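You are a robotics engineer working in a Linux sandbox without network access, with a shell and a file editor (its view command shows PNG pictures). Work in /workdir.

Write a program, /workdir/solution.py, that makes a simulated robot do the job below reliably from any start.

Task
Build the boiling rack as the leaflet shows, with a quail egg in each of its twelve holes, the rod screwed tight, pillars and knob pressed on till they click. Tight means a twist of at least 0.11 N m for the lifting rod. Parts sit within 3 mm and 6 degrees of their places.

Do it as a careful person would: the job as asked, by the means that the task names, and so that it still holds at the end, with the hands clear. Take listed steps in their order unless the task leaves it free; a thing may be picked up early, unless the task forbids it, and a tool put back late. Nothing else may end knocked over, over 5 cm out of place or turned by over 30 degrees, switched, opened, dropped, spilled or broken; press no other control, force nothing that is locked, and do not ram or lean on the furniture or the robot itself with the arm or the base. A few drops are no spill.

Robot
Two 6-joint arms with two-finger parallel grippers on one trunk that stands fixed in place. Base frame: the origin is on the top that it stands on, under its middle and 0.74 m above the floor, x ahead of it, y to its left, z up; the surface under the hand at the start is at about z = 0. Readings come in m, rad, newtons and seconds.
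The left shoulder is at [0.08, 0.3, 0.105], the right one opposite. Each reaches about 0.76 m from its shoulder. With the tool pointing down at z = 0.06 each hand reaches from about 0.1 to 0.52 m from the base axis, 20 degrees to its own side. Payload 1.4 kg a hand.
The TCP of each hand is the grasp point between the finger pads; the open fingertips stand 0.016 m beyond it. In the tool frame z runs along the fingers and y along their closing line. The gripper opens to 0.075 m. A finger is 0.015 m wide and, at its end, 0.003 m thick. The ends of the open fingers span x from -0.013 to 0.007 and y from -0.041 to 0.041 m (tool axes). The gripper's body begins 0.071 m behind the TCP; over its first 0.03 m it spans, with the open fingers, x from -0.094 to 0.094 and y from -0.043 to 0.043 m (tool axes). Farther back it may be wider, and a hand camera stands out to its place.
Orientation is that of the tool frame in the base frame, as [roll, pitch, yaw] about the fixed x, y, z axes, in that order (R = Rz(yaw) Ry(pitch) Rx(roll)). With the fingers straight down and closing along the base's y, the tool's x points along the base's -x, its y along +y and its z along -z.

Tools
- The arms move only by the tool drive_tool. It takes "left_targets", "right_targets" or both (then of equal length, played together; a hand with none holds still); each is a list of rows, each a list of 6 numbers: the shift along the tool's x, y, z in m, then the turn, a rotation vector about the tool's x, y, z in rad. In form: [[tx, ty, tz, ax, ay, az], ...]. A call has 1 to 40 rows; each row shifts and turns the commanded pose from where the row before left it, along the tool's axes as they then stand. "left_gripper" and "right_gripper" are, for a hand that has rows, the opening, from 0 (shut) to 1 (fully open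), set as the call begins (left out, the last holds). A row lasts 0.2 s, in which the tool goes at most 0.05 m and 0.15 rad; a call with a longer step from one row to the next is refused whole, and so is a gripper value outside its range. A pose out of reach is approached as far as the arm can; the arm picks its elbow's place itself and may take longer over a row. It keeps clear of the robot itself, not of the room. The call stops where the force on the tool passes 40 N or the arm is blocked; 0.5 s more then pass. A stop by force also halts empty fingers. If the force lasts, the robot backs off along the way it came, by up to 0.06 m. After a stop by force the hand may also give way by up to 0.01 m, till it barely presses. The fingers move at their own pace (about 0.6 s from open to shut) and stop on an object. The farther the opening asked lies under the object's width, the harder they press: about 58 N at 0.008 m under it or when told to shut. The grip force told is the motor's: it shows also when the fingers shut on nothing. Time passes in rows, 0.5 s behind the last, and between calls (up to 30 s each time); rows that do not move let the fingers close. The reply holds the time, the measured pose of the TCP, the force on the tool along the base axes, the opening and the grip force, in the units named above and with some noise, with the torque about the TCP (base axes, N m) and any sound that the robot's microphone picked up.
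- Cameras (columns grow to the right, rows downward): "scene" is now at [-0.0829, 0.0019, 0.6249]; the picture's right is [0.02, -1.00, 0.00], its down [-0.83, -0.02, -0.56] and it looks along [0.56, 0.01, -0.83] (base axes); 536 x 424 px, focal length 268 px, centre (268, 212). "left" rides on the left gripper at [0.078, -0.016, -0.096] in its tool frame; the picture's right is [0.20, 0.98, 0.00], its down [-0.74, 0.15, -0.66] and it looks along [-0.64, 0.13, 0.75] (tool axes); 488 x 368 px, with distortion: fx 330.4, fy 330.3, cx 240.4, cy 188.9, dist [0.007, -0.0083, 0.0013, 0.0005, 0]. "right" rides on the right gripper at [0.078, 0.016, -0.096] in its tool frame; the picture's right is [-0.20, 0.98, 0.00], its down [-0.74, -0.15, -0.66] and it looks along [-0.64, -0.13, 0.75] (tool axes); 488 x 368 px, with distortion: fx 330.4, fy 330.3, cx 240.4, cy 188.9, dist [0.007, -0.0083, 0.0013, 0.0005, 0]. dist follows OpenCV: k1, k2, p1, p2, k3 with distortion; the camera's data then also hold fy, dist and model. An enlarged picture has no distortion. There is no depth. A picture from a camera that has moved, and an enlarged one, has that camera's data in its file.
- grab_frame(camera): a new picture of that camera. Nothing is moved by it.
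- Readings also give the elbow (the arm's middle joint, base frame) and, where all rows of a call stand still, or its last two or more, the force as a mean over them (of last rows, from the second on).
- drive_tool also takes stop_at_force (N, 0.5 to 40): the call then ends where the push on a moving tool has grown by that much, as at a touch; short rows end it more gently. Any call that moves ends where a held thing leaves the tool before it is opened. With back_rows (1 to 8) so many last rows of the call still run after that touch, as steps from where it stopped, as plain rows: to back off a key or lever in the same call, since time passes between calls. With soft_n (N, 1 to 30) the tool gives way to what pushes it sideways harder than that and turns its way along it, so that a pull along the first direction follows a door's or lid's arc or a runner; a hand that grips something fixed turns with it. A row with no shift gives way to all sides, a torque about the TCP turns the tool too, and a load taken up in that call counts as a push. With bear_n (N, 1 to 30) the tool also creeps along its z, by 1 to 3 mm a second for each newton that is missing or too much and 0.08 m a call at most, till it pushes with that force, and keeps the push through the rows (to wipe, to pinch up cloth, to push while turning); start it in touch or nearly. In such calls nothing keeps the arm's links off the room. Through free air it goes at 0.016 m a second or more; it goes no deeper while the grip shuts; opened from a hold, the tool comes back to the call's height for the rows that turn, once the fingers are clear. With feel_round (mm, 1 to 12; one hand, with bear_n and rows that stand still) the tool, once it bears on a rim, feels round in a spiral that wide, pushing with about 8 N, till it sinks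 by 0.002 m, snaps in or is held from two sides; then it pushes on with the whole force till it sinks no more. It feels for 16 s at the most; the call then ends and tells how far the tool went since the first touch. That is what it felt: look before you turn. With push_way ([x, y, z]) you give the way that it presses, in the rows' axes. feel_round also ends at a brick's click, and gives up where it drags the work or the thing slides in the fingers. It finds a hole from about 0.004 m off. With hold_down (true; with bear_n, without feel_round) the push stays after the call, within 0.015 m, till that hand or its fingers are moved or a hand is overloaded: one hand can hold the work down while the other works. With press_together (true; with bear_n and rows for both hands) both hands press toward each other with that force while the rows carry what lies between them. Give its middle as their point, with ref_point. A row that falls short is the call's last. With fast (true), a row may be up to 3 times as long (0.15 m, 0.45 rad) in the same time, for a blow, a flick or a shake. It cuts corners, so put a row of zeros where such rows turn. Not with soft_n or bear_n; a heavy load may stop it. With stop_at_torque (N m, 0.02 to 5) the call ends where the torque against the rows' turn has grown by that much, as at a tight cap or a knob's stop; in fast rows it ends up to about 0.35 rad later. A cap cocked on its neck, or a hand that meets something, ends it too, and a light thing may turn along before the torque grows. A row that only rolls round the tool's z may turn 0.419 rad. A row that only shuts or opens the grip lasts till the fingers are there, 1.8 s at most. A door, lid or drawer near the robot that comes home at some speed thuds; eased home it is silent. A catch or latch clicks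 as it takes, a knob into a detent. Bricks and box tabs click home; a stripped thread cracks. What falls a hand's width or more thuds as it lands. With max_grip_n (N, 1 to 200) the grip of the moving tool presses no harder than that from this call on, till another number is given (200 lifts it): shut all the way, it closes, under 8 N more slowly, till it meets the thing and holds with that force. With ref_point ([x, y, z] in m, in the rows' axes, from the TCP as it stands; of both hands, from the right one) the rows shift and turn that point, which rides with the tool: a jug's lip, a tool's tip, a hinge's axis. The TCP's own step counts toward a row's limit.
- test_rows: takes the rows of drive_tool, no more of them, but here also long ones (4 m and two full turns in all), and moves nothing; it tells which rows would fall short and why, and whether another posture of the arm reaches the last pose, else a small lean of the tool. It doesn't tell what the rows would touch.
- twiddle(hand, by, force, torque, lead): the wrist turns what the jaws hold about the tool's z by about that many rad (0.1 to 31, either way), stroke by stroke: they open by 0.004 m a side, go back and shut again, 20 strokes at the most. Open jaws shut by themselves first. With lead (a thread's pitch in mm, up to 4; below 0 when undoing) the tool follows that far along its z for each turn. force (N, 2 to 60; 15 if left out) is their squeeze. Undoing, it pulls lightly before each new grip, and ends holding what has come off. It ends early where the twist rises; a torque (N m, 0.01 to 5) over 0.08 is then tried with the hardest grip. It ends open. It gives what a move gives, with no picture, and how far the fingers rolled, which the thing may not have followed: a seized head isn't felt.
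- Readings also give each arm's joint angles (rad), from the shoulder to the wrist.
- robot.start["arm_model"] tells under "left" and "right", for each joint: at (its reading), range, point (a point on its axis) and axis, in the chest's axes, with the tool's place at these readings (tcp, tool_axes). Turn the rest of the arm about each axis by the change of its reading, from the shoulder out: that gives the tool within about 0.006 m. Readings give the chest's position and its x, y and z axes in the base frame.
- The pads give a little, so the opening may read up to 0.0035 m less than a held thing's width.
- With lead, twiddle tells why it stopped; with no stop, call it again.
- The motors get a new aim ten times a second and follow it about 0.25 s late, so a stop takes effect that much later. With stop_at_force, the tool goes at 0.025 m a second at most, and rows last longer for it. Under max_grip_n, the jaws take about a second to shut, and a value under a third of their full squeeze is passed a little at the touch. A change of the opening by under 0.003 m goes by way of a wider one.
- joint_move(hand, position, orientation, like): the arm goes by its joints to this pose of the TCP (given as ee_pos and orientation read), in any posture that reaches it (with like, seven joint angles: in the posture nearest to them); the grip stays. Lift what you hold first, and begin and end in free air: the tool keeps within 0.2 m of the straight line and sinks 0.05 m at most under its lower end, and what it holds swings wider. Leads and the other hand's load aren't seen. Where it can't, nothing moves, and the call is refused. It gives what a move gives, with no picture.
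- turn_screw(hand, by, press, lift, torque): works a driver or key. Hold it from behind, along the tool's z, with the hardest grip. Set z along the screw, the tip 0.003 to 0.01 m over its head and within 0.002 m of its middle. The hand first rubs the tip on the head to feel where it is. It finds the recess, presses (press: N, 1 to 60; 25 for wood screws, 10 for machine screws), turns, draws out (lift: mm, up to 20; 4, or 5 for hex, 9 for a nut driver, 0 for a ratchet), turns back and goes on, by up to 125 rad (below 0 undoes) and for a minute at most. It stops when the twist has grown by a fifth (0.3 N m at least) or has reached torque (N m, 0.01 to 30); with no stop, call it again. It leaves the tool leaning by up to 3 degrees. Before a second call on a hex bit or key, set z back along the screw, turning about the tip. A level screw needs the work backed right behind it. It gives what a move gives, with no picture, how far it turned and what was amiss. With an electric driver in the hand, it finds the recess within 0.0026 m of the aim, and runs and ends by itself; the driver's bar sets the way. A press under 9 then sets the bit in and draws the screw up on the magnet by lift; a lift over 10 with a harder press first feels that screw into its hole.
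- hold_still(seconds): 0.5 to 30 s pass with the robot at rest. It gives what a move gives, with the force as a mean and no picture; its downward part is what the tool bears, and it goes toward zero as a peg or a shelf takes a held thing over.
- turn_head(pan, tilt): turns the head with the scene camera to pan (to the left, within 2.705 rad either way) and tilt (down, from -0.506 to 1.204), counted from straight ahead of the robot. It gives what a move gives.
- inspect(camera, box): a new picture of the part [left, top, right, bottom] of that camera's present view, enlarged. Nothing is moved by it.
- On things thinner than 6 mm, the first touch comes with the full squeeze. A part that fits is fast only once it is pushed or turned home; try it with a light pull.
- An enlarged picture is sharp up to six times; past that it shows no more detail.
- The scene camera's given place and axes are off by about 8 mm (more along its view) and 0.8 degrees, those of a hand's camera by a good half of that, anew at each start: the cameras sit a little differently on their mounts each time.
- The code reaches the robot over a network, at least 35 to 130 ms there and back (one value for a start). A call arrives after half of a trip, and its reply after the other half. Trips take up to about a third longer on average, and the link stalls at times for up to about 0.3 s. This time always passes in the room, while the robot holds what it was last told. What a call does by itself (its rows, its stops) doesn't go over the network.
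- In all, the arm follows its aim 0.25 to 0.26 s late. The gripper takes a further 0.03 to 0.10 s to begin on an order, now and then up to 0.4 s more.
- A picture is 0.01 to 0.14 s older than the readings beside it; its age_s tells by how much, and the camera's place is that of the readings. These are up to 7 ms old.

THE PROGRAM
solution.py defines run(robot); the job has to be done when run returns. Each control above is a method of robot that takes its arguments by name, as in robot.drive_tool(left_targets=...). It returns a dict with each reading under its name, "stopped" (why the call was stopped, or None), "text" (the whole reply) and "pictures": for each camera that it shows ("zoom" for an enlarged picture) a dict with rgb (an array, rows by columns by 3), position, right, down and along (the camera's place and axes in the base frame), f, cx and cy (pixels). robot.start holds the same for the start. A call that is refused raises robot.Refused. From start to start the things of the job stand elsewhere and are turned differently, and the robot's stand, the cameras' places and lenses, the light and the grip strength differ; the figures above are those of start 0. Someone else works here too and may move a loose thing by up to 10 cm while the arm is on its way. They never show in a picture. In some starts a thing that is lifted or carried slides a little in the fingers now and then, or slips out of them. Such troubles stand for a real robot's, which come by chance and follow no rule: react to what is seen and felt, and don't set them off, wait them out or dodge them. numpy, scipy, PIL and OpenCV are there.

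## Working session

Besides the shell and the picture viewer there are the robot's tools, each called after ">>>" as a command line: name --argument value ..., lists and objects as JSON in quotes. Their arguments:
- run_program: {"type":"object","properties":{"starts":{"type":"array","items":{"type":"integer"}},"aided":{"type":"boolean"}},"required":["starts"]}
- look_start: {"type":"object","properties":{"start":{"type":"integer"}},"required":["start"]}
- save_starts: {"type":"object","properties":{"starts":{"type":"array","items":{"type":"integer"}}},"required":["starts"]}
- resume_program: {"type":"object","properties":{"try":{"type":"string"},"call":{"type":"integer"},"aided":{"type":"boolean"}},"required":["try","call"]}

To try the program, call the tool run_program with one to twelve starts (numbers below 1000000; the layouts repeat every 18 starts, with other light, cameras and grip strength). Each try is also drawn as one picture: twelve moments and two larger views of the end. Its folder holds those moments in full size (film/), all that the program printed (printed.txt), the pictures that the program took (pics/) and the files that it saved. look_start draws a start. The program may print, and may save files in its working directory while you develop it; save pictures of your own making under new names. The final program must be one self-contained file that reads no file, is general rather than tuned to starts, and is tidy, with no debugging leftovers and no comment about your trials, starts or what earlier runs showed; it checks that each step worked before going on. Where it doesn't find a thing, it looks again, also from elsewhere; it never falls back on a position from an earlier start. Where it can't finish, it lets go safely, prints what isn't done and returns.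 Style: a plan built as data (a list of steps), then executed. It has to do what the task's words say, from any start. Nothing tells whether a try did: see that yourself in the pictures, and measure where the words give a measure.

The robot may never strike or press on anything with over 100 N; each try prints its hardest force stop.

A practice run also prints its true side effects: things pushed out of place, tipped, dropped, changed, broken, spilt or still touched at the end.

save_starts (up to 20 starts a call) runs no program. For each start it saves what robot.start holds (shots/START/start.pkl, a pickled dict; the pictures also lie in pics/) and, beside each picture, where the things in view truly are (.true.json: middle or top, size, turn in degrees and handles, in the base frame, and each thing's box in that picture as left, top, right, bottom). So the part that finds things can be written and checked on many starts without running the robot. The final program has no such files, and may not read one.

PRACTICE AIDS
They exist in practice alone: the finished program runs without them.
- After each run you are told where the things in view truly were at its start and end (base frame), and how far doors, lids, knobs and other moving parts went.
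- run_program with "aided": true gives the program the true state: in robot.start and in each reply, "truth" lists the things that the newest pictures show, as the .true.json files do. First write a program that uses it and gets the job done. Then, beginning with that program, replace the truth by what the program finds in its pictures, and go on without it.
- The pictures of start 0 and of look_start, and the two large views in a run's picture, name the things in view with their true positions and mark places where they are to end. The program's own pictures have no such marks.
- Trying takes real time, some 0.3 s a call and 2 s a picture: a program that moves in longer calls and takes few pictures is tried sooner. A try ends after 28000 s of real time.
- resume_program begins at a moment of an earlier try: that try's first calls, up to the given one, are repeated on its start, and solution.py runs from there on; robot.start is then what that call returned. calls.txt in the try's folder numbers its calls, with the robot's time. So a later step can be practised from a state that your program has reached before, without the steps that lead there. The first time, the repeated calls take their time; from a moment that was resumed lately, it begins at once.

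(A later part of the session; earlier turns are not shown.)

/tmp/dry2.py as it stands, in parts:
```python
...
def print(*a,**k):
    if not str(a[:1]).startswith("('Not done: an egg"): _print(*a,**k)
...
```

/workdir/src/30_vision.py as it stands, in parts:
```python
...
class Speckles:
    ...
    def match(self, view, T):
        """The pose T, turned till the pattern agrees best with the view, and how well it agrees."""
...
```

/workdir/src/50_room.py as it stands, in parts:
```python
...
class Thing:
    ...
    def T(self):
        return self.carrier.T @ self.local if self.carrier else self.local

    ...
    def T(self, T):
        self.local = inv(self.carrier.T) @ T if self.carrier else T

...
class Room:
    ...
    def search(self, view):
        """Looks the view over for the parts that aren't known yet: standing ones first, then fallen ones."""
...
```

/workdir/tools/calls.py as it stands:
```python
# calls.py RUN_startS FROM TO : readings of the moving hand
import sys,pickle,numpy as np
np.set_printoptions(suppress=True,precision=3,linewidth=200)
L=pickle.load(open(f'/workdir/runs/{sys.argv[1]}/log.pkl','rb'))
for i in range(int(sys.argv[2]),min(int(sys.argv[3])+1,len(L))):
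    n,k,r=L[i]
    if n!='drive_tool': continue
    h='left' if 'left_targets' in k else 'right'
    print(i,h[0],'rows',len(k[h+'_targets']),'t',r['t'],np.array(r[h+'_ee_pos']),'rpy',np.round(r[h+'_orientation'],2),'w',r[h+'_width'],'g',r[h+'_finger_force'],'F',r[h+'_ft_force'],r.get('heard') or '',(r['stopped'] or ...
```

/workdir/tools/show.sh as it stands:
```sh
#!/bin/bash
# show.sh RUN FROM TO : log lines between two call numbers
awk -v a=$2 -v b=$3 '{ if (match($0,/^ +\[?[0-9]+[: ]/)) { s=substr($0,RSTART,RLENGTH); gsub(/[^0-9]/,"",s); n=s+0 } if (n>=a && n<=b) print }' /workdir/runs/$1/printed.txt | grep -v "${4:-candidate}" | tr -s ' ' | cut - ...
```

```bash
cd /workdir; cat src/70_hands.py
```

```text
# ---------------------------------------------------------------- picking up and carrying

class Grip:
    """How a kind of part is handled. Lengths are given in mm.

    height: where it is pinched, over its foot; depth: that point on the tool's z; gap: the air on each side
    between the open fingers; mouth: how high over its seat it first touches; play: how far off it may be there.
    """

    def __init__(self, height, depth, width, gap, force, mouth, play):
        self.height, self.pinch, self.width, self.force = height * MM, np.array([-1, 0, depth]) * MM, width * MM, force
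        self.opening, self.mouth, self.play = (width + 2 * gap) * MM, mouth * MM, play * MM
        self.rise = max(mouth + 10, 22) * MM

    def tool(self, T, yaw, lean):
        return T @ tool_pose(UP * self.height, yaw, lean, self.pinch)

    def shift(self, arm, T):
        """What would bring the arm's fingers to a part at T."""
        return apply(T, UP * self.height) - apply(arm.T, self.pinch)


GRIPS = {
    PILLAR: Grip(35, 12.5, 14, 8, 200, 10, 0.8),
    EGG: Grip(19, 11.5, 27, 5, 9, 1, 1.0),
    TIER: Grip(10.5, 9, 24, 8, 200, 10, 1.0),
    ROD: Grip(78, 10, 24, 9, 200, 66, 0.8),
    KNOB: Grip(18.5, 7, 32, 7, 200, 10, 0.8),
}
YAWS = around(24)
LEANS = np.array([0, 6, 12, -8, 18, 24, -16, 30, 36, 42, 48]) * DEG
LEANS_WHEN_FALLEN = np.outer([90, 75, 62, 54, 48, 42, 36, 28, 18, 105], [-1, 1]).ravel() * DEG
LIFT = 22 * MM  # frees a part from its cup or peg

Carry = namedtuple("Carry", "cost thing arm yaw lean goal", defaults=[None] * 5)


def posture_costs(room, arm, thing, T, lean, rise, spare=0.0):
    """For each of YAWS, counted about the thing's axis: how awkward it is to hold it at T so, with this lean.

    The hand has to get higher by rise, even if the grip turns out to lean less by the angle spare.
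    """
    grip, cloud = GRIPS[thing.shape], room.obstacles(but=[thing])
    offset = cloud - apply(T, UP * grip.height)
    cloud = cloud[(offset[:, 2] > -5 * MM) | (norm(offset[:, :2], axis=1) > 0.05)]
    costs, tree = np.full(len(YAWS), np.inf), cKDTree(cloud)
    at_rack = room.base in room.near(T[:3, 3], 0)
    if at_rack and not -22 * DEG + spare < lean < 53 * DEG - spare:
        return costs  # the hand's camera would not see the plate's holes
    for i, yaw in enumerate(YAWS):
        poses = [moved(grip.tool(T, yaw, lean), UP * rise * part) for part in (1, 0.5, 0)]
        aside = abs(arm.bearings(poses[0])[1])
        slant = np.pi - tilt(poses[0])
        fair = aside < 2 and abs(poses[0][2, 1]) < 0.2 and slant < 1.15
        high = arm.solve(arm.leaning(poses[0], -spare), 0.02) if fair else None
        low = None if high is None else arm.solve(poses[-1])
        if low is not None:
            gap = min(clearance(arm, tool, grip.opening, cloud) for tool in poses)
            leeway = min(arm.leeway(high) + spare, arm.leeway(low), (low[2] - 0.4) / 3)
            sight = np.linspace(apply(T, UP * grip.height), (poses[-1] @ arm.mount)[:3, 3], 12)[3:]
            hidden = max(1 - tree.query(sight)[0].min() / 0.014, 0)
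            repeats = sum(norm(between(old, poses[-1]) * [15, 15, 15, 1, 1, 1]) < 0.4 for old in room.grips_tried)
            costs[i] = ((max(0.012 - gap, 0) / 0.0035) ** 2 + room.risk(apply(poses[-1], HAND_CORNERS)) + 1.5 * slant
                        + 12 * max(0.14 - leeway, 0) + 0.2 * aside ** 2 + 2 * arm.reach(T[:3, 3]) + hidden + repeats)
    return costs + 4 * at_rack * max(lean - 30 * DEG, 0)


def plan_carry(room, thing, goals, rise):
    """The best way to carry a thing to one of the goals."""
    best = Carry(np.inf)
    turns = np.subtract.outer(range(len(YAWS)), range(len(YAWS)))
    barred = np.where((turns % (len(YAWS) // 3) > 0) & (thing.shape is TIER), np.inf, 0)
    for lean in LEANS_WHEN_FALLEN if thing.fallen else LEANS:
        for arm in room.arms:
            least = 2 * min(arm.reach(goal[:3, 3]) for goal in goals) + 1.5 * abs(lean) * (not thing.fallen)
            if least + 2 * arm.reach(thing.middle) > best.cost:
                continue
            taking = posture_costs(room, arm, thing, thing.T, lean, LIFT, 2 * DEG)
            for goal in goals if taking.min() + least < best.cost else []:
                total = (barred + posture_costs(room, arm, thing, goal, lean, rise, 4.5 * DEG)).min(1) + taking
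                if total.min() < best.cost:
                    best = Carry(total.min(), thing, arm, YAWS[total.argmin()], lean, goal)
    dbg("plan", thing.shape.name, thing.middle, best.cost, *([best.arm.name, np.array([best.yaw, best.lean]) / DEG, best.goal[:3, 3]] if best.arm else []))
    return best


def plan_route(room, thing, goal):
    """The next carry on a thing's way to goal. A part that can't go straight there gets a new grip on the table."""
    direct = plan_carry(room, thing, [goal], GRIPS[thing.shape].rise)
    if direct.cost < 5 or thing.shape is TIER:
        return direct
    options, bare = [direct], room.bare_spots()
    for arms in (room.arms[:1], room.arms[1:], room.arms):
        spots = distinct([(-sum((arm.reach(spot) - 0.27) ** 2 for arm in arms), pose(spot)) for spot in bare], 0.05)[:4]
        if spots and thing.shape in (PILLAR, KNOB):
            stand = plan_carry(room, thing, spots, LIFT)
            onward = plan_carry(room, Thing(thing.shape, stand.goal), [goal], LIFT) if stand.arm else stand
            options.append(stand._replace(cost=stand.cost + onward.cost))
        if spots and thing.fallen:
            lies = [spot @ lying(thing.shape, bearing) for spot in spots[:3] for bearing in around(12)]
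            handy = [T for T in lies if posture_costs(room, arms[0], thing, T, -48 * DEG, LIFT, 5 * DEG).min() < 3.5]
            lay = plan_carry(room, thing, handy, LIFT) if handy else direct
            options.append(lay._replace(cost=lay.cost + 10))
    return min(options, key=lambda option: option.cost)


def fit_in_view(arm, shape, T, span, tip, covers):
    """Takes a picture with the hand's camera, and fits a shape that lies within span of T."""
    if shape is TIER:
        return locate_plate(arm.look(), shape, T, span, covers)
    view = arm.look(apply(T, UP * shape.height / 2), max(0.42 * shape.height, shape.radius) + span + 4 * MM)
    return locate(view, shape, T, span, slack(span, span, tip * (shape is not EGG), 0.09 * (tilt(T) > 1)), covers)


def see(room, arm, thing, T, span):
    """The pose of a thing near T, as the hand's camera sees it."""
    shape = thing.shape
    tip = 0.02 if thing is arm.load or thing in room.loose(ROD) else 0.0
    covers = room.covers(Thing(shape, T).middle, but=[thing])
    fit = fit_in_view(arm, shape, T, span, tip, covers)
    if fit.merit < 1:
        wider = fit_in_view(arm, shape, T, span + 10 * MM, 3 * tip, covers)
        dbg("wider", fit.merit, wider.merit, between(fit.T, wider.T) * [1e3, 1e3, 1e3, 57.3, 57.3, 57.3])
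        fit = wider if wider.merit > fit.merit + 0.12 else fit
    dbg("see", shape.name, "share", fit.share, fit.count, "agree", fit.agreement(), "off", between(T, fit.T) * [1e3, 1e3, 1e3, 57.3, 57.3, 57.3], "pinch", apply(inv(arm.T) @ fit.T, UP * GRIPS[shape].height) / MM)
    if fit.merit < (0.85 if shape is EGG and span > 5 * MM else 0.62) or fit.count < 25:
        raise Trouble(f"the {shape.name} isn't where it should be")
    view = fit.outlines[0].view
    if shape is EGG and thing.speckles:
        T, agreement = thing.speckles.match(view, fit.T)
        T, agreement = thing.speckles.match(view, Fit([view], EGG, T, slack(span, span), covers, 0.6 * MM).T)
        dbg("speckles", tilt(T) / DEG, agreement)
        return T if agreement > 0.5 else fit.T
    if shape is EGG and span < 5 * MM:
        thing.speckles = Speckles(view, fit.T)
    return fit.T


def close_in(room, arm, thing, seen, tolerance):
    """Centres the open fingers on a thing that was seen at this pose. Returns its pose as last seen."""
    grip, start = GRIPS[thing.shape], arm.T
    for tries in range(12):
        seen = see(room, arm, thing, seen, 4 * MM)
        shift = grip.shift(arm, seen)
        dbg("pick error", shift @ arm.T[:3, :3] / MM, "turned", norm(between(start, arm.T)[3:]) / DEG)
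        if np.all(abs(shift @ arm.T[:3, :3]) < np.array(tolerance) * MM * (1 + tries / 10)):
            return seen
        if norm(between(start, arm.T)[3:]) > 7 * DEG:
            raise Trouble(f"a finger is caught beside the {thing.shape.name}")
        if norm(shift) > 8 * MM:
            arm.glide(moved(arm.T, shift))
        else:
            arm.nudge(shift)
    raise Trouble(f"the fingers can't be centred on the {thing.shape.name}")


def grasp(room, arm, thing, seen, tolerance):
    thing.T = close_in(room, arm, thing, seen, tolerance)
    arm.rest(4, opening=0, max_grip_n=GRIPS[thing.shape].force)
    dbg("gripped", arm.width / MM, arm.read("finger_force"))
    arm.load, arm.clicked = thing, False
    thing.attach(arm)


def approach(room, arm, thing, yaw, lean):
    """Brings the open fingers round a thing, after a look at it from above. Returns its pose as seen."""
    grip = GRIPS[thing.shape]
    for other in room.arms:
        if other is not arm:
            park(room, other)
    above = UP * (0.018 if thing.shape is ROD else thing.shape.height - grip.height + 0.03)
    q = arm.solve_leaning(moved(grip.tool(thing.T, yaw, lean), above))
    if q is None:
        raise Trouble(f"the {thing.shape.name} is out of reach")
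    travel(room, arm, q, grip.opening + 0.015)
    seen = see(room, arm, thing, thing.T, 14 * MM)
    for _ in range(2):
        aside = grip.shift(arm, seen) * [1, 1, 0]
        if abs(aside @ arm.T[:3, 1]) > 4 * MM:
            arm.nudge(aside @ arm.T[:3, 1] * arm.T[:3, 1])
    arm.glide(grip.tool(seen, yaw, lean), opening=grip.opening)
    return seen


def pick(room, arm, thing, yaw, lean):
    thing.speckles = None
    room.grips_tried.append(GRIPS[thing.shape].tool(thing.T, yaw, lean))
    seen = approach(room, arm, thing, yaw, lean)
    grasp(room, arm, thing, seen, (3, 0.9, 3) if thing.fallen else (1.5, 0.6 if thing.shape is EGG else 0.9, 1.3))
    thing.taken_from = thing.T
    arm.glide(moved(arm.T, UP * LIFT))
    see_load(room, arm)


def holds(arm):
    return arm.load is not None and arm.width > GRIPS[arm.load.shape].width - 7 * MM


def see_load(room, arm):
    """Measures how the held part sits in the fingers."""
    if not holds(arm):
        raise Trouble(f"the {arm.load.shape.name} isn't in the hand")
    arm.load.T = see(room, arm, arm.load, arm.load.T, 4 * MM)


def carry(room, arm, goal, rise):
    """Takes the held part to this height over goal."""
    thing = arm.load
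    up = thing.local[:3, 2]
    lean, yaw = np.arctan2(-up[0], -up[2]), heading(thing.local[1]) - np.pi / 2
    costs = posture_costs(room, arm, thing, goal @ pose(turn=UP * yaw), lean, rise)
    every = len(YAWS) // 3 if thing.shape is TIER else 1
    for turn in YAWS[::every][np.argsort(costs[::every])][:np.sum(costs[::every] < 14)]:
        q = arm.solve(moved(goal @ pose(turn=UP * turn), UP * rise) @ inv(thing.local), 0.02)
        if q is not None:
            travel(room, arm, q)
            return see_load(room, arm)
    raise Trouble(f"the {thing.shape.name} can't be brought to its place as it is held")


def release(arm, carrier=None):
    thing, arm.load = arm.load, None
    thing.attach(carrier)
    arm.rest(3, opening=GRIPS[thing.shape].opening)


def draw_back(arm, rise):
    path = [arm.solve_leaning(moved(arm.T, UP * rise * part)) for part in (0.3, 0.6, 1)]
    arm.drive([q for q in path if q is not None], 0.015)


def set_down(room, arm, goal):
    """Sets the held part on the table."""
    thing = arm.load
    carry(room, arm, goal, LIFT)
    righted = moved(thing.T, goal[:3, 3] - thing.T[:3, 3], np.cross(thing.T[:3, 2], goal[:3, 2]))
    arm.glide(moved(righted, -UP * 3 * MM) @ inv(thing.local), 0.006)
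    release(arm)
    thing.T = moved(goal, (thing.T[:3, 3] - goal[:3, 3]) * [1, 1, 0])
    draw_back(arm, 0.04)


# ---------------------------------------------------------------- fitting parts to the rack

def track_rack(room, arm, rough=False):
    """Notes where the rack stands, by the hand's camera. Returns the motion that sets the hand's pose right."""
    view = arm.look()
    told, before = view.T, room.base.T
    if not sight_plate(room, arm, room.top_plate, view, rough):
        raise Trouble("the rack isn't where it was")
    room.base.T = levelled(told @ inv(view.T) @ before, BASE_TOP)
    return room.base.T @ inv(before) @ view.T @ inv(told)


def off_seat(room, arm, seat):
    """The shift and turn that would take the held part to its seat, a pose in the base's frame."""
    thing = arm.load
    if not holds(arm):
        raise Trouble(f"the {thing.shape.name} isn't in the hand")
    if thing.shape is TIER:  # it fills the view of the hand's camera
        T, room.base.T = room.see_plate(thing), room.see_plate(room.base)
    else:
        T = track_rack(room, arm) @ thing.T
    goal = room.base.T @ seat
    spin = wrapped(3 * (heading(goal[:, 0]) - heading(T[:, 0]))) / 3 * (thing.shape is TIER)
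    return goal[:3, 3] - T[:3, 3], np.cross(T[:3, 2], UP) + UP * spin


def line_up(room, arm, seat):
    """Brings the held part upright and just over the mouth of its seat. Returns the air that is left."""
    thing, grip = arm.load, GRIPS[arm.load.shape]
    for tries in range(20):
        shift, turn = off_seat(room, arm, seat)
        aside, ease = norm(shift[:2]), 1 + tries / 15
        air = -shift[2] - grip.mouth - norm(turn[:2]) * thing.shape.radius
        dbg("line up", shift[:2] / MM, "air", air / MM, "turn", turn / DEG)
        straight = norm(turn) < (0.7 if thing.shape is TIER else 1.6) * DEG * ease
        if aside < grip.play * ease and air < (5 if straight else -4) * MM or arm.clicked:
            return air
        shift[2] = np.clip(air, 2 * MM + min(aside / 2, 2 * MM), 4 * MM) - air
        if not straight or norm(shift) > 8 * MM:
            arm.glide(moved(thing.T, shift, turn) @ inv(thing.local))
        else:
            arm.nudge(shift)
    raise Trouble(f"the {thing.shape.name} can't be lined up")


def set_in(room, arm, seat):
    """Sets the held part into the mouth of its seat, shaking it a little. Returns how far it has yet to sink."""
    grip = GRIPS[arm.load.shape]
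    for attempt, probe in enumerate(ring(np.array([0, 0, 0.8, 0.8, 0.8]) * MM, 2.1 * np.arange(5))):
        depth, left = line_up(room, arm, seat @ pose(probe)) + arm.slop + 1.5 * MM, np.inf
        arm.step(arm.T[:3, 3] - arm.pose_at(arm.aim)[:3, 3] - UP * depth, [UP * 3 * MM, *(0.7 * SHIVER)])
        for push in range(7):
            shift, turn = off_seat(room, arm, seat)
            dbg("set in", shift / MM, "turn", turn / DEG, "lag", arm.lag / MM, "slop", arm.slop / MM)
            sinking, left = push and left + shift[2] > 0.12 * MM, -shift[2]
            if left < max(grip.mouth - 3 * MM, (1.2 + min(push, 2)) * MM) or arm.clicked:
                return left
            if push > 1 and not sinking:
                break
            arm.step(shift * [1, 1, 0] * (not sinking) - UP * 2.5 * MM, (0.8 + 0.15 * attempt) * SHIVER)
        arm.glide(moved(arm.T, UP * 6 * MM))
        see_load(room, arm)
    raise Trouble(f"the {arm.load.shape.name} doesn't go into its place")


def leave(room, arm, seat):
    """Lets go of a part that sits in its seat. Returns the pose in which it was held."""
    thing, held = arm.load, arm.load.T
    release(arm, room.base)
    thing.local = seat
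    return held


def press_on(room, arm, seat):
    """Presses the held part home till it clicks."""
    try:
        for push in [set_in(room, arm, seat)] + [5 * MM] * 9:
            if not arm.clicked:
                arm.step(-UP * push, 0.3 * SHIVER[3:])
                dbg("press", arm.read("ft_force"), arm.lag / MM)
    except Trouble:
        if not arm.clicked:
            raise
    arm.relax()
    if not arm.clicked and norm(off_seat(room, arm, seat)[0]) > 1.2 * MM:
        raise Trouble(f"the {arm.load.shape.name} doesn't click")
    dbg("PRESSED", arm.clicked)
    leave(room, arm, seat)
    draw_back(arm, 0.035)


def lay_egg(room, arm, seat):
    """Stands the held egg in its hole, and sets it right again if it leans or sits high when let go."""
    egg = arm.load
    for limit in np.linspace(3.8, 5.8, 6) * DEG:
        if not arm.load:
            grasp(room, arm, egg, egg.T, (2, 1.5, 1.3))
            arm.glide(moved(arm.T, UP * 6 * MM))
            see_load(room, arm)
        set_in(room, arm, seat)
        seen = see(room, arm, egg, leave(room, arm, seat), 4 * MM)
        off = norm(Thing(EGG, track_rack(room, arm) @ seen).middle - egg.middle)
        dbg("EGG LEFT", tilt(seen) / DEG, off / MM, dbg_truth(room, egg.middle, "fresh"))
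        if tilt(seen) < limit and off < 3 * MM:
            break
        egg.T = seen
    else:
        print(f"Not done: an egg still leans by {tilt(seen) / DEG:.0f} degrees, {off / MM:.0f} mm off its place")
    egg.local = seat
    draw_back(arm, 0.035)


def lay_tier(room, arm, seat):
    """Lowers the held tier over the pillars' pins."""
    left = set_in(room, arm, seat)
    for _ in range(4):
        arm.step(-UP * max(left, 2 * MM), 0.5 * SHIVER)
        shift, turn = off_seat(room, arm, seat)
        left = -shift[2]
        dbg("TIER", shift / MM, turn / DEG)
        if left < 1.5 * MM and norm(turn[:2]) < 1.2 * DEG:
            leave(room, arm, seat)
            return draw_back(arm, 0.03)
    raise Trouble("the upper tier doesn't sink onto the pillars")


def set_rod(room, arm, seat):
    """Slides the held rod down through the hub, onto the stud."""
    left = set_in(room, arm, seat)
    for _ in range(14):
        arm.step(-UP * np.clip(left - THREAD, 3 * MM, 10 * MM), 0.3 * SHIVER)
        left = -off_seat(room, arm, seat)[0][2]
        dbg("rod left", left / MM, "lag", arm.lag / MM, "slop", arm.slop / MM)
        if left < THREAD + 1.2 * MM:
            arm.relax()
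            release(arm, room.base)
            return arm.rest(opening=0.06)
        if arm.lag > arm.slop + 18 * MM:
            break
    arm.glide(moved(arm.T, UP * (GRIPS[ROD].rise - left)), 0.006)
    raise Trouble("the rod sticks on its way down")


# ---------------------------------------------------------------- screwing the rod tight

def plan_stroke(room, rod):
    """The longest clockwise stroke on the rod: the arm, its yaw at the start, its lean and the angle."""
    best = (0,)
    for lean in LEANS:
        for arm in room.arms:
            easy = posture_costs(room, arm, rod, moved(rod.T, -UP * 4 * MM), lean, 12 * MM) < 3.5 + 1.5 * abs(lean)
            for first in range(len(YAWS)):
                steps = np.argmin(np.roll(easy, -first - 1)[::-1]) - 1
                merit = steps * (1 - abs(lean)) * (1 - arm.reach(rod.middle))
                if merit > best[0]:
                    best = merit, arm, YAWS[first], lean, steps * YAWS[1]
    if not best[0]:
        raise Trouble("no hand can turn the rod")
    dbg("stroke", best[1].name, np.array(best[2:]) / DEG)
    return best[1:]


def swing(arm, start, centre, angles, **options):
    """Swings the tool from the pose start through these angles, clockwise round the upright through centre."""
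    path = [arm.solve(turned_about(centre, -angle) @ start, 0.005) for angle in angles]
    if any(q is None for q in path):
        raise Trouble(f"the {arm.name} hand can't reach round the rod")
    return arm.drive(path, **options)


def swung(arm, start, span):
    """How far the tool has come in a clockwise stroke by span from the pose start."""
    return span / 2 - wrapped(heading(arm.T[:, 1]) - heading(start[:, 1]) + span / 2)


def twist(arm):
    """The torque against a clockwise turn about the upright, from the wrist's last joint."""
    return arm.read("torque") @ arm.T[:3, 2] / arm.T[2, 2]


def stroke(room, arm, span, twists):
    """Turns the held rod by span, bearing down on it. Tells whether it got tight.

    The last part of the thread goes in short turns. The rod is tight once the twist has grown well past
    what the task asks and the whole rack begins to follow. twists gathers what it takes to run free.
    """
    centre, start = arm.load.middle, moved(arm.T, -UP * (arm.slop + 4 * MM))
    thread_left = -off_seat(room, arm, pose())[0][2] / PITCH * 2 * np.pi
    angles = list(np.linspace(0, span, round(span / (7.5 * DEG)) + 1)[1:])
    while angles:
        before, angle = room.base.T, angles.pop(0)
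        swing(arm, start, centre, [angle])
        track_rack(room, arm, rough=True)
        follows = between(before, room.base.T)[5] < -2 * DEG
        growth = twist(arm) - np.median(twists)
        dbg("fine", angle / DEG, "left", thread_left / DEG, "twist", twist(arm), "growth", growth, "rack", between(before, room.base.T)[5] / DEG, "lag", arm.lag / MM)
        if follows and (growth > 1.3 * TIGHT or arm.lag > arm.slop + 16 * MM) or growth > 3.5 * TIGHT:
            if thread_left - angle > 3 * np.pi:
                raise Trouble("the rod jams before it is home")
            return True
        start = moved(start, -UP * 5 * MM * follows)
        free = [each for each in angles if each < thread_left - 110 * DEG]
        if free and growth < TIGHT and not follows:
            if swing(arm, start, centre, free, stop_at_torque=0.25):
                twists.append(twist(arm))
            angles = [each for each in angles if each > swung(arm, start, span) + 4 * DEG]
    return False


def screw_tight(room):
    rod, grip = room.all_of(ROD)[0], GRIPS[ROD]
    rod.T = pose(rod.T[:3, 3])
    arm, yaw, lean, span = plan_stroke(room, rod)
    seen, twists = approach(room, arm, rod, yaw, lean), [0.1]
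    for _ in range(int(2 * THREAD / PITCH * 2 * np.pi / span)):
        grasp(room, arm, rod, seen, (2, 1.3, 2.5))
        try:
            tight = stroke(room, arm, span, twists)
        finally:
            arm.relax()
            release(arm, room.base)
        if tight:
            collar = apply(track_rack(room, arm) @ see(room, arm, rod, pose(rod.T[:3, 3]), 4 * MM), UP * grip.height)
            rod.T = levelled(pose(collar), BASE_TOP)
            dbg("TIGHT", rod.local[:3, 3] / MM)
            return arm.rest(opening=0.06)
        seen = pose(apply(rod.T, UP * grip.height) - UP * grip.height)
        start = grip.tool(seen, yaw, lean)
        back = swung(arm, start, span)
        swing(arm, start, seen[:3, 3], np.linspace(back, 0, int(abs(back) / 0.14) + 2)[1:])
    raise Trouble("the rod doesn't get tight")
```

```bash
cd /workdir; cat src/80_steps.py; tools/show.sh 024_start83 485 545 "" 200 | head -80
```

```text
# ---------------------------------------------------------------- the plan

def prepare(room):
    """Clears the head camera's view, surveys the table and calibrates the arms."""
    for posture in (PARKED, LOOKOUTS[0]):
        for arm in room.arms:
            arm.drive([arm.aim + [0, -0.15, -0.05, 0, 0, 0], posture])
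        if room.level():
            break
    else:
        raise Trouble("the rack's two plates aren't both in sight")
    room.survey()
    look_elsewhere(room)
    for arm in room.arms:
        if not arm.calibrated:
            calibrate(room, arm)


def choose(room, shape, seat):
    """The next carry toward a seat.

    An arm's parts are kept for the seats on its side. A fallen part is taken as soon as there is room to.
    """
    things, goal = room.loose(shape), room.base.T @ seat
    later = [apply(room.base.T, place) for place in EGG_PLACES if room.vacant(pose(place))] if shape is EGG else []
    places = [goal[:3, 3]] + [place for place in later if norm(place - goal[:3, 3]) > 0.01]
    if not things:
        raise Trouble(f"no {shape.name} is in sight")
    stretch = np.array([[min(arm.reach(thing.middle) ** 6 + (arm.reach(place) + place[2]) ** 6 for arm in room.arms)
                         for thing in things] for place in places])
    stretch[linear_sum_assignment(stretch)] = 0
    best = Carry(np.inf)
    for index in np.argsort(stretch[0] - [thing.fallen for thing in things]):
        best = min(best, plan_route(room, things[index], goal), key=lambda option: option.cost)
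        if best.cost < (8 if things[index].fallen else 3.5):
            break
    if best.cost > 25:
        raise Trouble(f"no hand can take the {shape.name} to its place")
    return best


def fetch(room, shape, seat):
    """Takes a part of this shape in hand, so that it can be set in this seat. Returns the arm."""
    for _ in range(5):
        way = choose(room, shape, seat)
        pick(room, way.arm, way.thing, way.yaw, way.lean)
        if norm(way.goal - room.base.T @ seat) < 1e-6:
            return way.arm
        set_down(room, way.arm, way.goal)
    raise Trouble(f"no grip suits the {shape.name}")


def mount(room, shape, holder, places, fit):
    """Fits a part of this shape at each of the holder's places that is still vacant, the farthest first."""
    while True:
        frame = inv(room.base.T) @ room.all_of(holder)[0].T
        seats = [frame @ pose(place) for place in places if room.vacant(frame @ pose(place))]
        if not seats:
            return
        seat = max(seats, key=lambda seat: min(arm.reach(apply(room.base.T, seat[:3, 3])) for arm in room.arms))
        arm = next((arm for arm in room.arms if arm.load), None) or fetch(room, shape, seat)
        carry(room, arm, room.base.T @ seat, GRIPS[shape].rise)
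        fit(room, arm, seat)
        dbg("MOUNTED", shape.name, dbg_save(room))


def stand_clear(room):
    """Takes the hands out of the way. A hand keeps a part that it still holds."""
    for arm in room.arms:
        arm.rest()
        arm.aim = arm.joints if arm.lag < 0 else arm.aim
        if arm.load and not holds(arm):
            arm.load.T = levelled(arm.load.T, arm.load.taken_from[2, 3])
            release(arm)
        if abs(arm.aim - PARKED).max() > 0.05:
            draw_back(arm, 0.035)
            park(room, arm)


def put_back(room):
    """Sets whatever a hand still holds back where it was taken from."""
    for arm in filter(holds, room.arms):
        set_down(room, arm, arm.load.taken_from)


def take_stock(room, afresh):
    """After a trouble: finds the rack and all loose parts anew. To start afresh, a held part is put back."""
    stand_clear(room)
    if afresh:
        put_back(room)
        stand_clear(room)
    room.refresh()
    look_elsewhere(room)


PLAN = [
    ("look the table over", prepare, ()),
    ("press the three pillars onto the base", mount, (PILLAR, BASE, PEG_PLACES, press_on)),
    ("stand six eggs in the base", mount, (EGG, BASE, EGG_SEATS, lay_egg)),
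    ("lay the upper tier on the pillars", mount, (TIER, BASE, [TIER_SEAT], lay_tier)),
    ("set the rod through the hub", mount, (ROD, BASE, [np.zeros(3)], set_rod)),
    ("screw the rod tight", screw_tight, ()),
    ("stand six eggs in the upper tier", mount, (EGG, TIER, EGG_SEATS, lay_egg)),
    ("press the knob onto the rod", mount, (KNOB, ROD, [KNOB_SEAT], press_on)),
]


def carry_out(room, words, action, arguments):
    """Does one step of the plan, and tries again as long as there is hope. Tells whether it got done."""
    troubles = []
    while troubles.count(len(room.mounted())) < 6:
        try:
            if troubles and action is not prepare:
                take_stock(room, afresh=troubles.count(len(room.mounted())) in (2, 4))
            action(room, *arguments)
            return True
        except (Trouble, room.robot.Refused) as trouble:
            print(f"Trouble in the step '{words}': {trouble}")
            troubles.append(len(room.mounted()))
    return False


def run(robot):
    room, todo = Room(robot), list(PLAN)
    while todo and carry_out(room, *todo[0]):
        print(f"Done: {todo.pop(0)[0]}")
        dbg("saved", dbg_save(room))
    try:
        put_back(room)
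        stand_clear(room)
    except (Trouble, robot.Refused) as trouble:
        print(f"The hands aren't clear: {trouble}")
    for words, _, _ in todo:
        print(f"Not done: {words}")
 492: REFOUND base [ 1.28 -0.75 0. 0. 0. -0.16]
 496: REFOUND upper tier [-0.82 0.26 0. -0. 0. -0.01]
 517: plan upper tier [0.44 0.18 0. ] 3.843 left [225. -16.] [ 0.39 -0.05 0.06]
 517: travel left option 16 cost 2.203
 519: see upper tier share 0.995 362 agree 0.717 off [ 0.96 -0.58 1.71 0.03 0.16 -0.12] pinch [-8.61 -4.33 34.52]
 521: see upper tier share 1.0 343 agree 0.719 off [ 0.26 -0.11 -0.17 0.08 0.04 -0.08] pinch [-2.94 -3.14 13.65]
 521: pick error [-1.94 -3.14 4.65] turned 0.0
 523: see upper tier share 1.0 339 agree 0.713 off [-0.06 -0.47 0.91 -0.1 -0.11 0.05] pinch [-2.21 -1.6 10. ]
 523: pick error [-1.21 -1.6 1. ] turned 0.427
 525: see upper tier share 1.0 339 agree 0.722 off [-0.28 -0.38 0.1 -0.03 -0.03 0.01] pinch [-2.22 -1.27 9.45]
 525: pick error [-1.22 -1.27 0.45] turned 0.504
 527: see upper tier share 1.0 341 agree 0.721 off [-0.29 -0.7 -0.36 -0. 0.06 -0.13] pinch [-2.49 -0.46 9.51]
 527: pick error [-1.49 -0.46 0.51] turned 0.535
 528: gripped 23.9 53.8
 530: see upper tier share 0.992 364 agree 0.71 off [ -0.05 -0.68 -12.6 0.7 -1.34 -0.7 ] pinch [-6.21 -0.62 21.73]
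 530: travel left option 16 cost 4.793
 [531 drive_tool] heard: thud | stopped in row 17 (left hand): the held thing left the tool; the commanded pose is now the measured one
Trouble in the step 'lay the upper tier on the pillars': the left arm was stopped on its way
 540: REFOUND base [0. 0. 0. 0. 0. 0.]
 542: REFOUND base [0. 0. 0. 0. 0. 0.]
Trouble in the step 'lay the upper tier on the pillars': the head camera doesn't find the base
```

```bash
cd /workdir; cat tools/slides.py; python3 tools/slides.py '02[0-4]*' | head -60
```

```text
import re,glob,sys,numpy as np,collections
for f in sorted(glob.glob(f'/workdir/runs/{sys.argv[1]}_*/printed.txt')):
    held=0; out=[]
    for l in open(f):
        if 'gripped' in l: held=1
        if re.search('MOUNTED|Trouble|set in|fine|plan|stroke',l): held=0
        m=re.match(r'\s*(\d+): see (.*) share (\S+) (\d+) agree (\S+) off \[(.*?)\]',l)
        if m and held:
            o=np.array(m[6].split(),float)
            if norm:=np.linalg.norm(o[:3])>2.5 and (held>1 or np.linalg.norm(o[:3])>3.5): out.append(f'{m[1]}#{held} {m[2]} {o[:5].round(1)}')
            held+=1
    if out: print(f.split('/')[3],'; '.join(out))
021_start47 248#2 egg [ 0.2 -0.4 -2.6  0.  -0. ]
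022_start70 509#2 rod [-0.1  0.  -5.8  0.3 -0. ]
022_start80 189#1 pillar [ -2.   -0.6 -21.2  -0.5   3.4]; 191#2 pillar [ 0.6 -1.   3.6 -1.6 -0.9]; 413#2 upper tier [ 0.1  0.  -3.  -0.3 -1.3]; 748#2 knob [ 2.1 -1.6  0.6 -3.7 -7. ]
023_start58 113#2 pillar [ 0.9  0.  -9.   0.2 -2.2]
023_start62 197#2 pillar [-1.6 -2.5  4.2  1.1 -1.4]
023_start83 839#2 egg [-3.   0.3  2.2  0.   0. ]
023_start89 119#1 pillar [-1.   2.1  2.6 -0.4 -0.1]; 219#2 egg [-0.2  2.8 -1.6  0.   0. ]
024_start102 118#1 pillar [-3.4  0.5  1.4  0.3  0.5]
024_start104 225#1 pillar [ 3.4  0.6 -3.8  0.1  0.7]; 615#2 rod [ 1.   0.5 -2.8  1.2 -0.7]
024_start107 121#1 pillar [-2.1  2.1  3.  -0.8 -0.4]; 1588#1 rod [-1.4 -3.2  6.5  3.   5.4]; 1590#2 rod [ 0.5  2.5 -1.4  0.3 -0. ]; 1606#2 rod [ 0.7  1.  -2.6  1.3  0. ]; 1618#2 rod [ 1.3  1.  -4.   1.3 -0.7]
024_start83 530#1 upper tier [ -0.   -0.7 -12.6   0.7  -1.3]
024_start93 203#1 pillar [-3.7 -0.   1.1 -0.7  1.5]
```

```bash
cd /workdir; python3 tools/pic.py 3 1.0 024 83:527 83:530 83:538; python3 tools/calls.py 024_start83 526 533
```

```text
526 l rows 8 t 679.7 [0.433 0.179 0.02 ] rpy [ 3.12 -0.25  1.38] w 0.04 g 0.0 F [-0.2, -1.0, 0.4]  
528 l rows 4 t 681.5 [0.433 0.178 0.02 ] rpy [ 3.12 -0.25  1.38] w 0.0239 g 53.8 F [1.7, -1.9, 0.4]  
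529 l rows 3 t 682.7 [0.429 0.179 0.034] rpy [ 3.14 -0.24  1.38] w 0.0246 g 0.5 F [-0.9, 0.3, -1.4]  
531 l rows 18 t 688.8 [ 0.37  -0.04   0.215] rpy [ 2.95 -0.32  0.31] w 0.0003 g 41.8 F [-0.7, 1.5, -0.7] thud stopped in row 17 (left hand): the held 
532 l rows 1 t 689.6 [ 0.369 -0.04   0.216] rpy [ 2.95 -0.32  0.31] w 0.0003 g 41.9 F [1.2, -2.4, 0.6]  
533 l rows 3 t 691.0 [ 0.368 -0.039  0.22 ] rpy [ 2.94 -0.32  0.31] w 0.0398 g 0.0 F [2.3, -2.2, 0.9]  
```

```bash
cd /workdir; tools/show.sh 024_start99 245 262 "" 260 | head -40; python3 tools/calls.py 024_start99 246 260; grep -l "leant" runs/02*/printed.txt
```

```text
 245: plan pillar [ 0.37 -0.4 0.01] 34.886 right [ 0. 48.] [ 0.2 -0.13 0.01]
 245: plan pillar [ 0.37 -0.4 0.01] 5.951 right [180. -48.] [0.3 0.12 0. ]
 245: plan pillar [0.3 0.12 0.03] 2.157 left [345. 12.] [ 0.2 -0.13 0.01]
 245: plan pillar [ 0.37 -0.4 0.01] 2.074 right [ 0. 90.] [0.15 0.05 0.01]
 245: plan pillar [ 0.37 -0.4 0.01] 4.775 right [180. -48.] [ 0.17 -0.2 0. ]
 245: plan pillar [ 0.17 -0.2 0.03] 0.835 right [90. 0.] [ 0.2 -0.13 0.01]
 245: plan pillar [ 0.37 -0.4 0.01] 1.689 right [180. -90.] [0.15 0.05 0.01]
 245: plan pillar [ 0.37 -0.4 0.01] 5.571 right [180. -48.] [0.3 0.05 0. ]
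 245: plan pillar [0.3 0.05 0.03] 1.608 right [45. 6.] [ 0.2 -0.13 0.01]
 245: plan pillar [ 0.37 -0.4 0.01] 1.983 right [180. -90.] [0.3 0.05 0.01]
 247: see pillar share 0.792 228 agree 0.429 off [ 0.9 -0.52 0.42 -0. -0. 0.12] pinch [34.67 -1.6 55.04]
 249: see pillar share 0.742 284 agree 0.477 off [-1.12 1.21 -0.37 -0. 0. -0.27] pinch [ 1.19 -0.47 12.9 ]
 249: pick error [ 2.19 -0.47 0.4 ] turned 0.0
 250: gripped 12.4 54.8
 252: see pillar share 0.802 215 agree 0.455 off [-0.26 -1.16 -0.34 -0.44 0. -0.02] pinch [-0.15 0.39 14.11]
 [253 drive_tool] the right forearm leant on something, up to 5 N
 254: see pillar share 0.855 230 agree 0.456 off [-0.34 0.11 0.23 0.15 0.4 -0. ] pinch [-0.02 0.44 13.9 ]
 [255 drive_tool] right hand out of reach, approached as far as the arm can: row 4 (row 4: the arm would meet the robot's body; short by 0.003 m and 0.0 rad)
 [256 drive_tool] the right forearm leant on something, up to 4 N
 257: plan pillar [ 0.18 -0.2 0.03] 0.843 right [90. 0.] [ 0.2 -0.13 0.01]
 259: see pillar share 0.676 209 agree 0.427 off [ 1.46 -0.81 -1.53 -0. 0. -0. ] pinch [-1.79 -1.66 65.59]
 261: see pillar share 0.778 309 agree 0.469 off [-0.36 -0.6 0.91 0. 0. -0. ] pinch [-3.41 -1.4 9.48]
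 261: pick error [-2.41 -1.4 -3.02] turned 0.0
246 r rows 8 t 312.5 [ 0.369 -0.382  0.07 ] rpy [-3.1   0.74  1.59] w 0.0446 g 0.0 F [0.7, 0.4, 0.7]  
248 r rows 8 t 316.2 [ 0.368 -0.383  0.017] rpy [-3.1   0.74  1.6 ] w 0.0292 g 0.3 F [-2.7, -0.5, 2.2]  
250 r rows 4 t 318.2 [ 0.367 -0.383  0.017] rpy [-3.09  0.74  1.6 ] w 0.0124 g 54.8 F [-1.1, -1.1, 2.0]  
251 r rows 3 t 319.4 [ 0.368 -0.383  0.035] rpy [-3.08  0.74  1.61] w 0.0124 g 55.3 F [-0.2, -1.0, -1.9]  
253 r rows 31 t 327.1 [ 0.175 -0.194  0.073] rpy [ 3.13 -0.89 -0.79] w 0.0124 g 55.1 F [1.2, 0.2, 1.3]  
255 r rows 6 t 329.0 [ 0.175 -0.196  0.059] rpy [ 3.12 -0.9  -0.78] w 0.0124 g 54.8 F [1.4, -0.6, 0.2]  
256 r rows 3 t 330.4 [ 0.175 -0.196  0.059] rpy [ 3.12 -0.9  -0.78] w 0.0304 g 0.1 F [1.4, -1.0, 1.2]  
257 r rows 4 t 331.7 [ 0.175 -0.198  0.095] rpy [ 3.1  -0.91 -0.76] w 0.0304 g 0.2 F [-0.1, -0.1, -1.6]  
258 r rows 10 t 334.8 [ 0.175 -0.206  0.098] rpy [ 3.13 -0.05 -1.58] w 0.0454 g 0.0 F [0.5, 1.7, 0.7]  
260 r rows 8 t 337.7 [ 0.174 -0.209  0.043] rpy [ 3.11 -0.06 -1.57] w 0.0304 g 0.0 F [-0.7, 0.3, 0.7]  
runs/021_start55/printed.txt
runs/024_start97/printed.txt
runs/024_start99/printed.txt
```

```bash
cd /workdir; tools/show.sh 024_start96 160 180 "" 220 | head -40; python3 tools/calls.py 024_start96 165 180; tools/show.sh 024_start90 1088 1100 "" 260
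```

```text
 162: wider 0.9 0.864 [-0.85 0.49 1.51 0. -0. -0. ]
 162: see pillar share 0.577 180 agree 0.323 off [-0.36 -2.88 -4.81 -0. 0. 0. ] pinch [ 7.87 -3.92 70.82]
 165: wider 0.882 0.845 [-0.77 0.61 0.53 0. 0. -0. ]
 165: see pillar share 0.537 216 agree 0.344 off [ 1.38 -1.23 0.36 -0. 0. 0. ] pinch [-3.37 -0.09 14.91]
 165: pick error [-2.37 -0.09 2.41] turned 0.0
 168: wider 0.851 0.822 [-0.65 0.83 0.35 0. -0. -0. ]
 168: see pillar share 0.5 205 agree 0.351 off [-0.77 0.7 0.61 -0. 0. 0. ] pinch [ 0.36 0.5 12.52]
 168: pick error [1.36 0.5 0.02] turned 0.062
 169: gripped 12.3 54.5
 171: see pillar share 0.736 226 agree 0.421 off [-2.02 1.09 2.11 -0.27 -0.49 -0. ] pinch [2.51 0.42 9.91]
 173: see pillar share 0.861 272 agree 0.516 off [ 0.23 0.18 -0.43 -0.25 0.4 -0. ] pinch [ 2.04 0.3 10.45]
 174: line up [-4.32 -1.33] air 12.955 turn [ 0.16 0.36 -0. ]
 [175 drive_tool] stops so far: 1, the hardest at 40 N | stopped in row 1 (right hand): the force on the tool passed its limit at 40 N (the readings are from after the stop); the commanded pose is now the measured one
 176: line up [-2.5 0.94] air -0.527 turn [ 0.41 -0.06 0. ]
 [177 drive_tool] stops so far: 1, the hardest at 40 N
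 178: line up [-1.07 1.62] air -0.895 turn [ 0.52 -0.28 0. ]
 [179 drive_tool] stops so far: 1, the hardest at 40 N
 180: line up [1.97 1.13] air 2.428 turn [ 0.64 -0.53 0. ]
166 r rows 8 t 153.7 [ 0.361 -0.311  0.041] rpy [3.13 0.18 2.6 ] w 0.0302 g 0.1 F [-0.4, 0.2, 0.7]  
169 r rows 4 t 156.2 [ 0.361 -0.311  0.041] rpy [3.13 0.18 2.6 ] w 0.0123 g 54.5 F [0.6, 1.3, -0.4]  
170 r rows 3 t 157.4 [ 0.361 -0.312  0.062] rpy [3.14 0.17 2.6 ] w 0.0123 g 54.6 F [-0.4, 0.0, -2.0]  
172 r rows 12 t 160.8 [0.342 0.045 0.082] rpy [ 3.13  0.18 -2.34] w 0.0123 g 54.8 F [1.1, 0.1, 1.3]  
175 r rows 1 t 162.4 [0.34  0.044 0.068] rpy [ 3.13  0.17 -2.34] w 0.0123 g 55.3 F [0.0, -0.6, -0.2]  stopped in row 1 (right hand): the force
177 r rows 8 t 164.8 [0.339 0.043 0.069] rpy [ 3.13  0.17 -2.34] w 0.0123 g 54.8 F [1.1, 1.1, 0.1]  
179 r rows 8 t 167.1 [0.336 0.044 0.072] rpy [ 3.13  0.16 -2.34] w 0.0123 g 55.4 F [0.1, 0.5, 0.2]  
 1088: set in [-0.85 -0.7 1.33] turn [ 0.05 0.55 -0. ] lag 2.936 slop 4.258
 1090: see egg share 0.854 134 agree 0.614 off [-0.41 -0.89 1.41 0. 0. -0. ] pinch [-2.13 -0.34 10.13]
 1090: speckles 1.303 0.878
 1091: TRUTH fresh quail egg [0.328, 0.131, 0.073] yaw 47.0 tilt 88 [0.056, 0.091] LEAN 2
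 1091: EGG LEFT 1.303 0.308 None
 1092: MOUNTED egg None
 1092: plan egg [0.18 0.29 0.02] 3.918 left [285. -8.] [0.29 0.06 0.06]
 1092: plan egg [0.23 0.3 0.02] 3.949 left [315. -8.] [0.29 0.06 0.06]
 1094: see egg share 0.973 145 agree 0.669 off [-0.43 0.07 1.31 -0. 0. 0. ] pinch [-6.13 -2.12 58.24]
 [1095 drive_tool] left hand out of reach, approached as far as the arm can: row 2 (row 2: the arm would meet the robot's body; short by 0.008 m and 0.0 rad)
 1096: see egg share 0.988 165 agree 0.706 off [-0.58 -0.11 -0.2 -0. 0. 0. ] pinch [-5.19 -0.49 41.8 ]
 1096: pick error [-4.19 -0.49 30.3 ] turned 0.0
 [1097 drive_tool] left hand out of reach, approached as far as the arm can: row 3 (row 3: the arm would meet the robot's body; short by 0.011 m and 0.0 rad)
 1098: see egg share 0.994 166 agree 0.668 off [ 0.01 0.15 0.05 -0. 0. 0. ] pinch [-4.86 0.99 30.42]
 1098: speckles 0.0 0.967
 1098: pick error [-3.86 0.99 18.93] turned 0.615
 1100: see egg share 0.958 160 agree 0.66 off [-0.28 -0.48 -0.11 -0. -0. 0. ] pinch [-1.86 1.44 10.3 ]
 1100: speckles 0.0 0.936
 1100: pick error [-0.87 1.44 -1.19] turned 1.075
```

```bash
cd /workdir; cat tools/calls.py; cat tools/dev.py | head -60; grep -c "robot's body\|leant" runs/0{19,20,21,22,23,24}*/printed.txt | grep -v ":0"
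```

```text
# calls.py RUN_startS FROM TO : readings of the moving hand
import sys,pickle,numpy as np
np.set_printoptions(suppress=True,precision=3,linewidth=200)
L=pickle.load(open(f'/workdir/runs/{sys.argv[1]}/log.pkl','rb'))
for i in range(int(sys.argv[2]),min(int(sys.argv[3])+1,len(L))):
    n,k,r=L[i]
    if n!='drive_tool': continue
    h='left' if 'left_targets' in k else 'right'
    print(i,h[0],'rows',len(k[h+'_targets']),'t',r['t'],np.array(r[h+'_ee_pos']),'rpy',np.round(r[h+'_orientation'],2),'w',r[h+'_width'],'g',r[h+'_finger_force'],'F',r[h+'_ft_force'],r.get('heard') or '',(r['stopped'] or '')[:40])
import sys,glob,pickle,os
import numpy as np, cv2
_src=''.join(open(f).read() for f in sorted(glob.glob('/workdir/src/[0-9]*.py')))
open('/tmp/sol_all.py','w').write(_src)
exec(compile(_src,'/tmp/sol_all.py','exec'))
np.set_printoptions(suppress=True,precision=3,linewidth=200)
def load(run):
    L=pickle.load(open(f'/workdir/runs/{run}/log.pkl','rb'))
    fs=[f for f in sorted(glob.glob(f'/workdir/runs/{run}/pics/*.png'),key=lambda f:int(os.path.basename(f).split('_')[0])) if not os.path.basename(f).startswith('000')]
    out=[];last=L[0][2]
    n=sum(len(l[2]['pictures']) for l in L[1:]); fs=fs[len(fs)-n:]
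    for call,(name,k,r,*_) in enumerate(L[1:],1):
        if 'left_ee_pos' in r: last=r
        for c,p in r['pictures'].items():
            p=dict(p); p['file']=fs[len(out)]; p['rgb']=cv2.imread(p['file'])[:,:,::-1].copy(); p['cam']=k['camera']; p['call']=call; p['zoom']=c=='zoom'; p['read']=last; p['truth']=r.get('truth'); p['name']=os.path.basename(p['file'])[:-4]
            out.append(p)
    return L,out
def draw(fit,size=420,pad=14):
    ims=[];i=0
    for o in fit.outlines:
        u=o.pixels(fit.T); m=fit.matched[i:i+len(u)]; i+=len(u)
        c=(u.min(0)+u.max(0))/2; h=(u.max(0)-u.min(0)).max()/2+pad; s=size/2/h
        im=cv2.warpAffine(o.view.rgb,np.array([[s,0,size/2-s*c[0]],[0,s,size/2-s*c[1]]]),(size,size),flags=cv2.INTER_CUBIC)
        for p,ok in zip((u-c)*s+size/2,m): cv2.circle(im,tuple(np.round(p*8).astype(int)),6,(0,255,0) if ok else (255,0,255),-1,cv2.LINE_AA,3)
        ims.append(im)
    return ims
def sheet(ims,cols,fn='/tmp/m.png'):
    h=max(i.shape[0] for i in ims);w=max(i.shape[1] for i in ims); W=np.zeros((h*((len(ims)+cols-1)//cols),w*cols,3),np.uint8)
    for k,im in enumerate(ims): W[k//cols*h:k//cols*h+im.shape[0],k%cols*w:k%cols*w+im.shape[1]]=im
    cv2.imwrite(fn,W[:,:,::-1])
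def dbg(*a): print("  ",*[round(float(x),3) if isinstance(x,(float,np.floating)) else x for x in a])
import zlib,io
class FakeRobot:
    def __init__(s,start): s.start=start
def state(run,call=None):
    fs=sorted(glob.glob(f'/workdir/runs/{run}/**/state_*.bin',recursive=True),key=lambda f:int(f.split('_')[-1][:-4]))
    f=[f for f in fs if call is None or int(f.split('_')[-1][:-4])<=call][-1]
    L=pickle.load(open(f'/workdir/runs/{run}/log.pkl','rb')); rb=FakeRobot(L[0][2])
    class U(pickle.Unpickler):
        def persistent_load(s,k): return rb if k=='robot' else globals()[k]
    return U(io.BytesIO(zlib.decompress(open(f,'rb').read()))).load()[0]
class Replay:
    """plays the logged replies back in order, so that the program can be rerun offline"""
    class Refused(Exception): pass
    def __init__(s,run,first=0):
        s.L,P=load(run); s.start=s.L[0][2]; s.i=first; it=iter(P)
        for name,k,r,*_ in s.L[1:]:
            for c in r['pictures']: r['pictures'][c]=next(it)
    def __getattr__(s,name):
        def call(**k):
            s.i+=1
            if s.i>=len(s.L) or s.L[s.i][0]!=name: raise SystemExit(f'replay ends at {s.i}: {name}')
            return s.L[s.i][2]
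        return call
def dbg_save(*a): pass
if os.path.exists('/tmp/m.png'): os.remove('/tmp/m.png')
runs/019_start36/printed.txt:2
runs/021_start55/printed.txt:3
runs/024_start103/printed.txt:5
runs/024_start107/printed.txt:1
runs/024_start90/printed.txt:3
runs/024_start97/printed.txt:2
runs/024_start99/printed.txt:3
```

```bash
cd /workdir; cat > /tmp/air.py <<'E'
import re,glob,numpy as np,collections
D=collections.defaultdict(list)
for f in sorted(glob.glob('/workdir/runs/02[2-4]_*/printed.txt')):
    name=None; airs=[]
    for l in open(f):
        m=re.match(r'\s*(\d+): see (.*) share',l)
        if m: 
            if len(airs)>1: D[name].append((airs[0],airs[1],min(airs)))
            name=m[2]; airs=[]
        m=re.search(r'line up.*air (\S+)',l)
        if m: airs.append(float(m[1]))
        if 'set in' in l and airs:
            if len(airs)>1: D[name].append((airs[0],airs[1],min(airs)))
            airs=[]
for k,v in D.items():
    v=np.array(v); print(k,len(v)); print(np.percentile(v,[0,2,10,50,90,100],axis=0).T.round(1))
E
python3 /tmp/air.py; grep -h "hardest" runs/0{19,20,21,22,23,24}*/printed.txt | grep stopped | cut -c1-150
```

```text
pillar 126
[[-1.4  2.1  4.2 13.6 18.6 22.4]
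 [-0.6 -0.3  1.1  5.   6.7  9.9]
 [-1.4 -0.7  0.1  2.8  4.   4.9]]
egg 392
[[-0.1 12.3 21.  24.9 27.8 32.7]
 [-0.7  1.1  3.   5.1  7.2 10.7]
 [-1.1 -0.2  1.1  2.9  4.4  5. ]]
upper tier 39
[[-1.1 -1.  -0.   5.9  9.6 10.9]
 [-5.  -2.9 -0.8  0.1  2.6  5.8]
 [-7.6 -5.6 -3.9 -0.3  1.6  4.4]]
rod 29
[[-0.1  0.4  2.8  7.3 12.5 16.4]
 [-1.3 -1.1 -0.9  1.5  3.7  6.4]
 [-1.6 -1.5 -1.   0.8  2.9  3.4]]
knob 38
[[-4.8 -3.2  2.8 11.7 15.8 17.3]
 [ 0.8  1.1  1.5  4.2  5.8  8.8]
 [-4.8 -3.2  0.6  2.8  3.9  4.7]]
   [175 drive_tool] stops so far: 1, the hardest at 40 N | stopped in row 1 (right hand): the force on the tool passed its limit at 40 N (the readings
```

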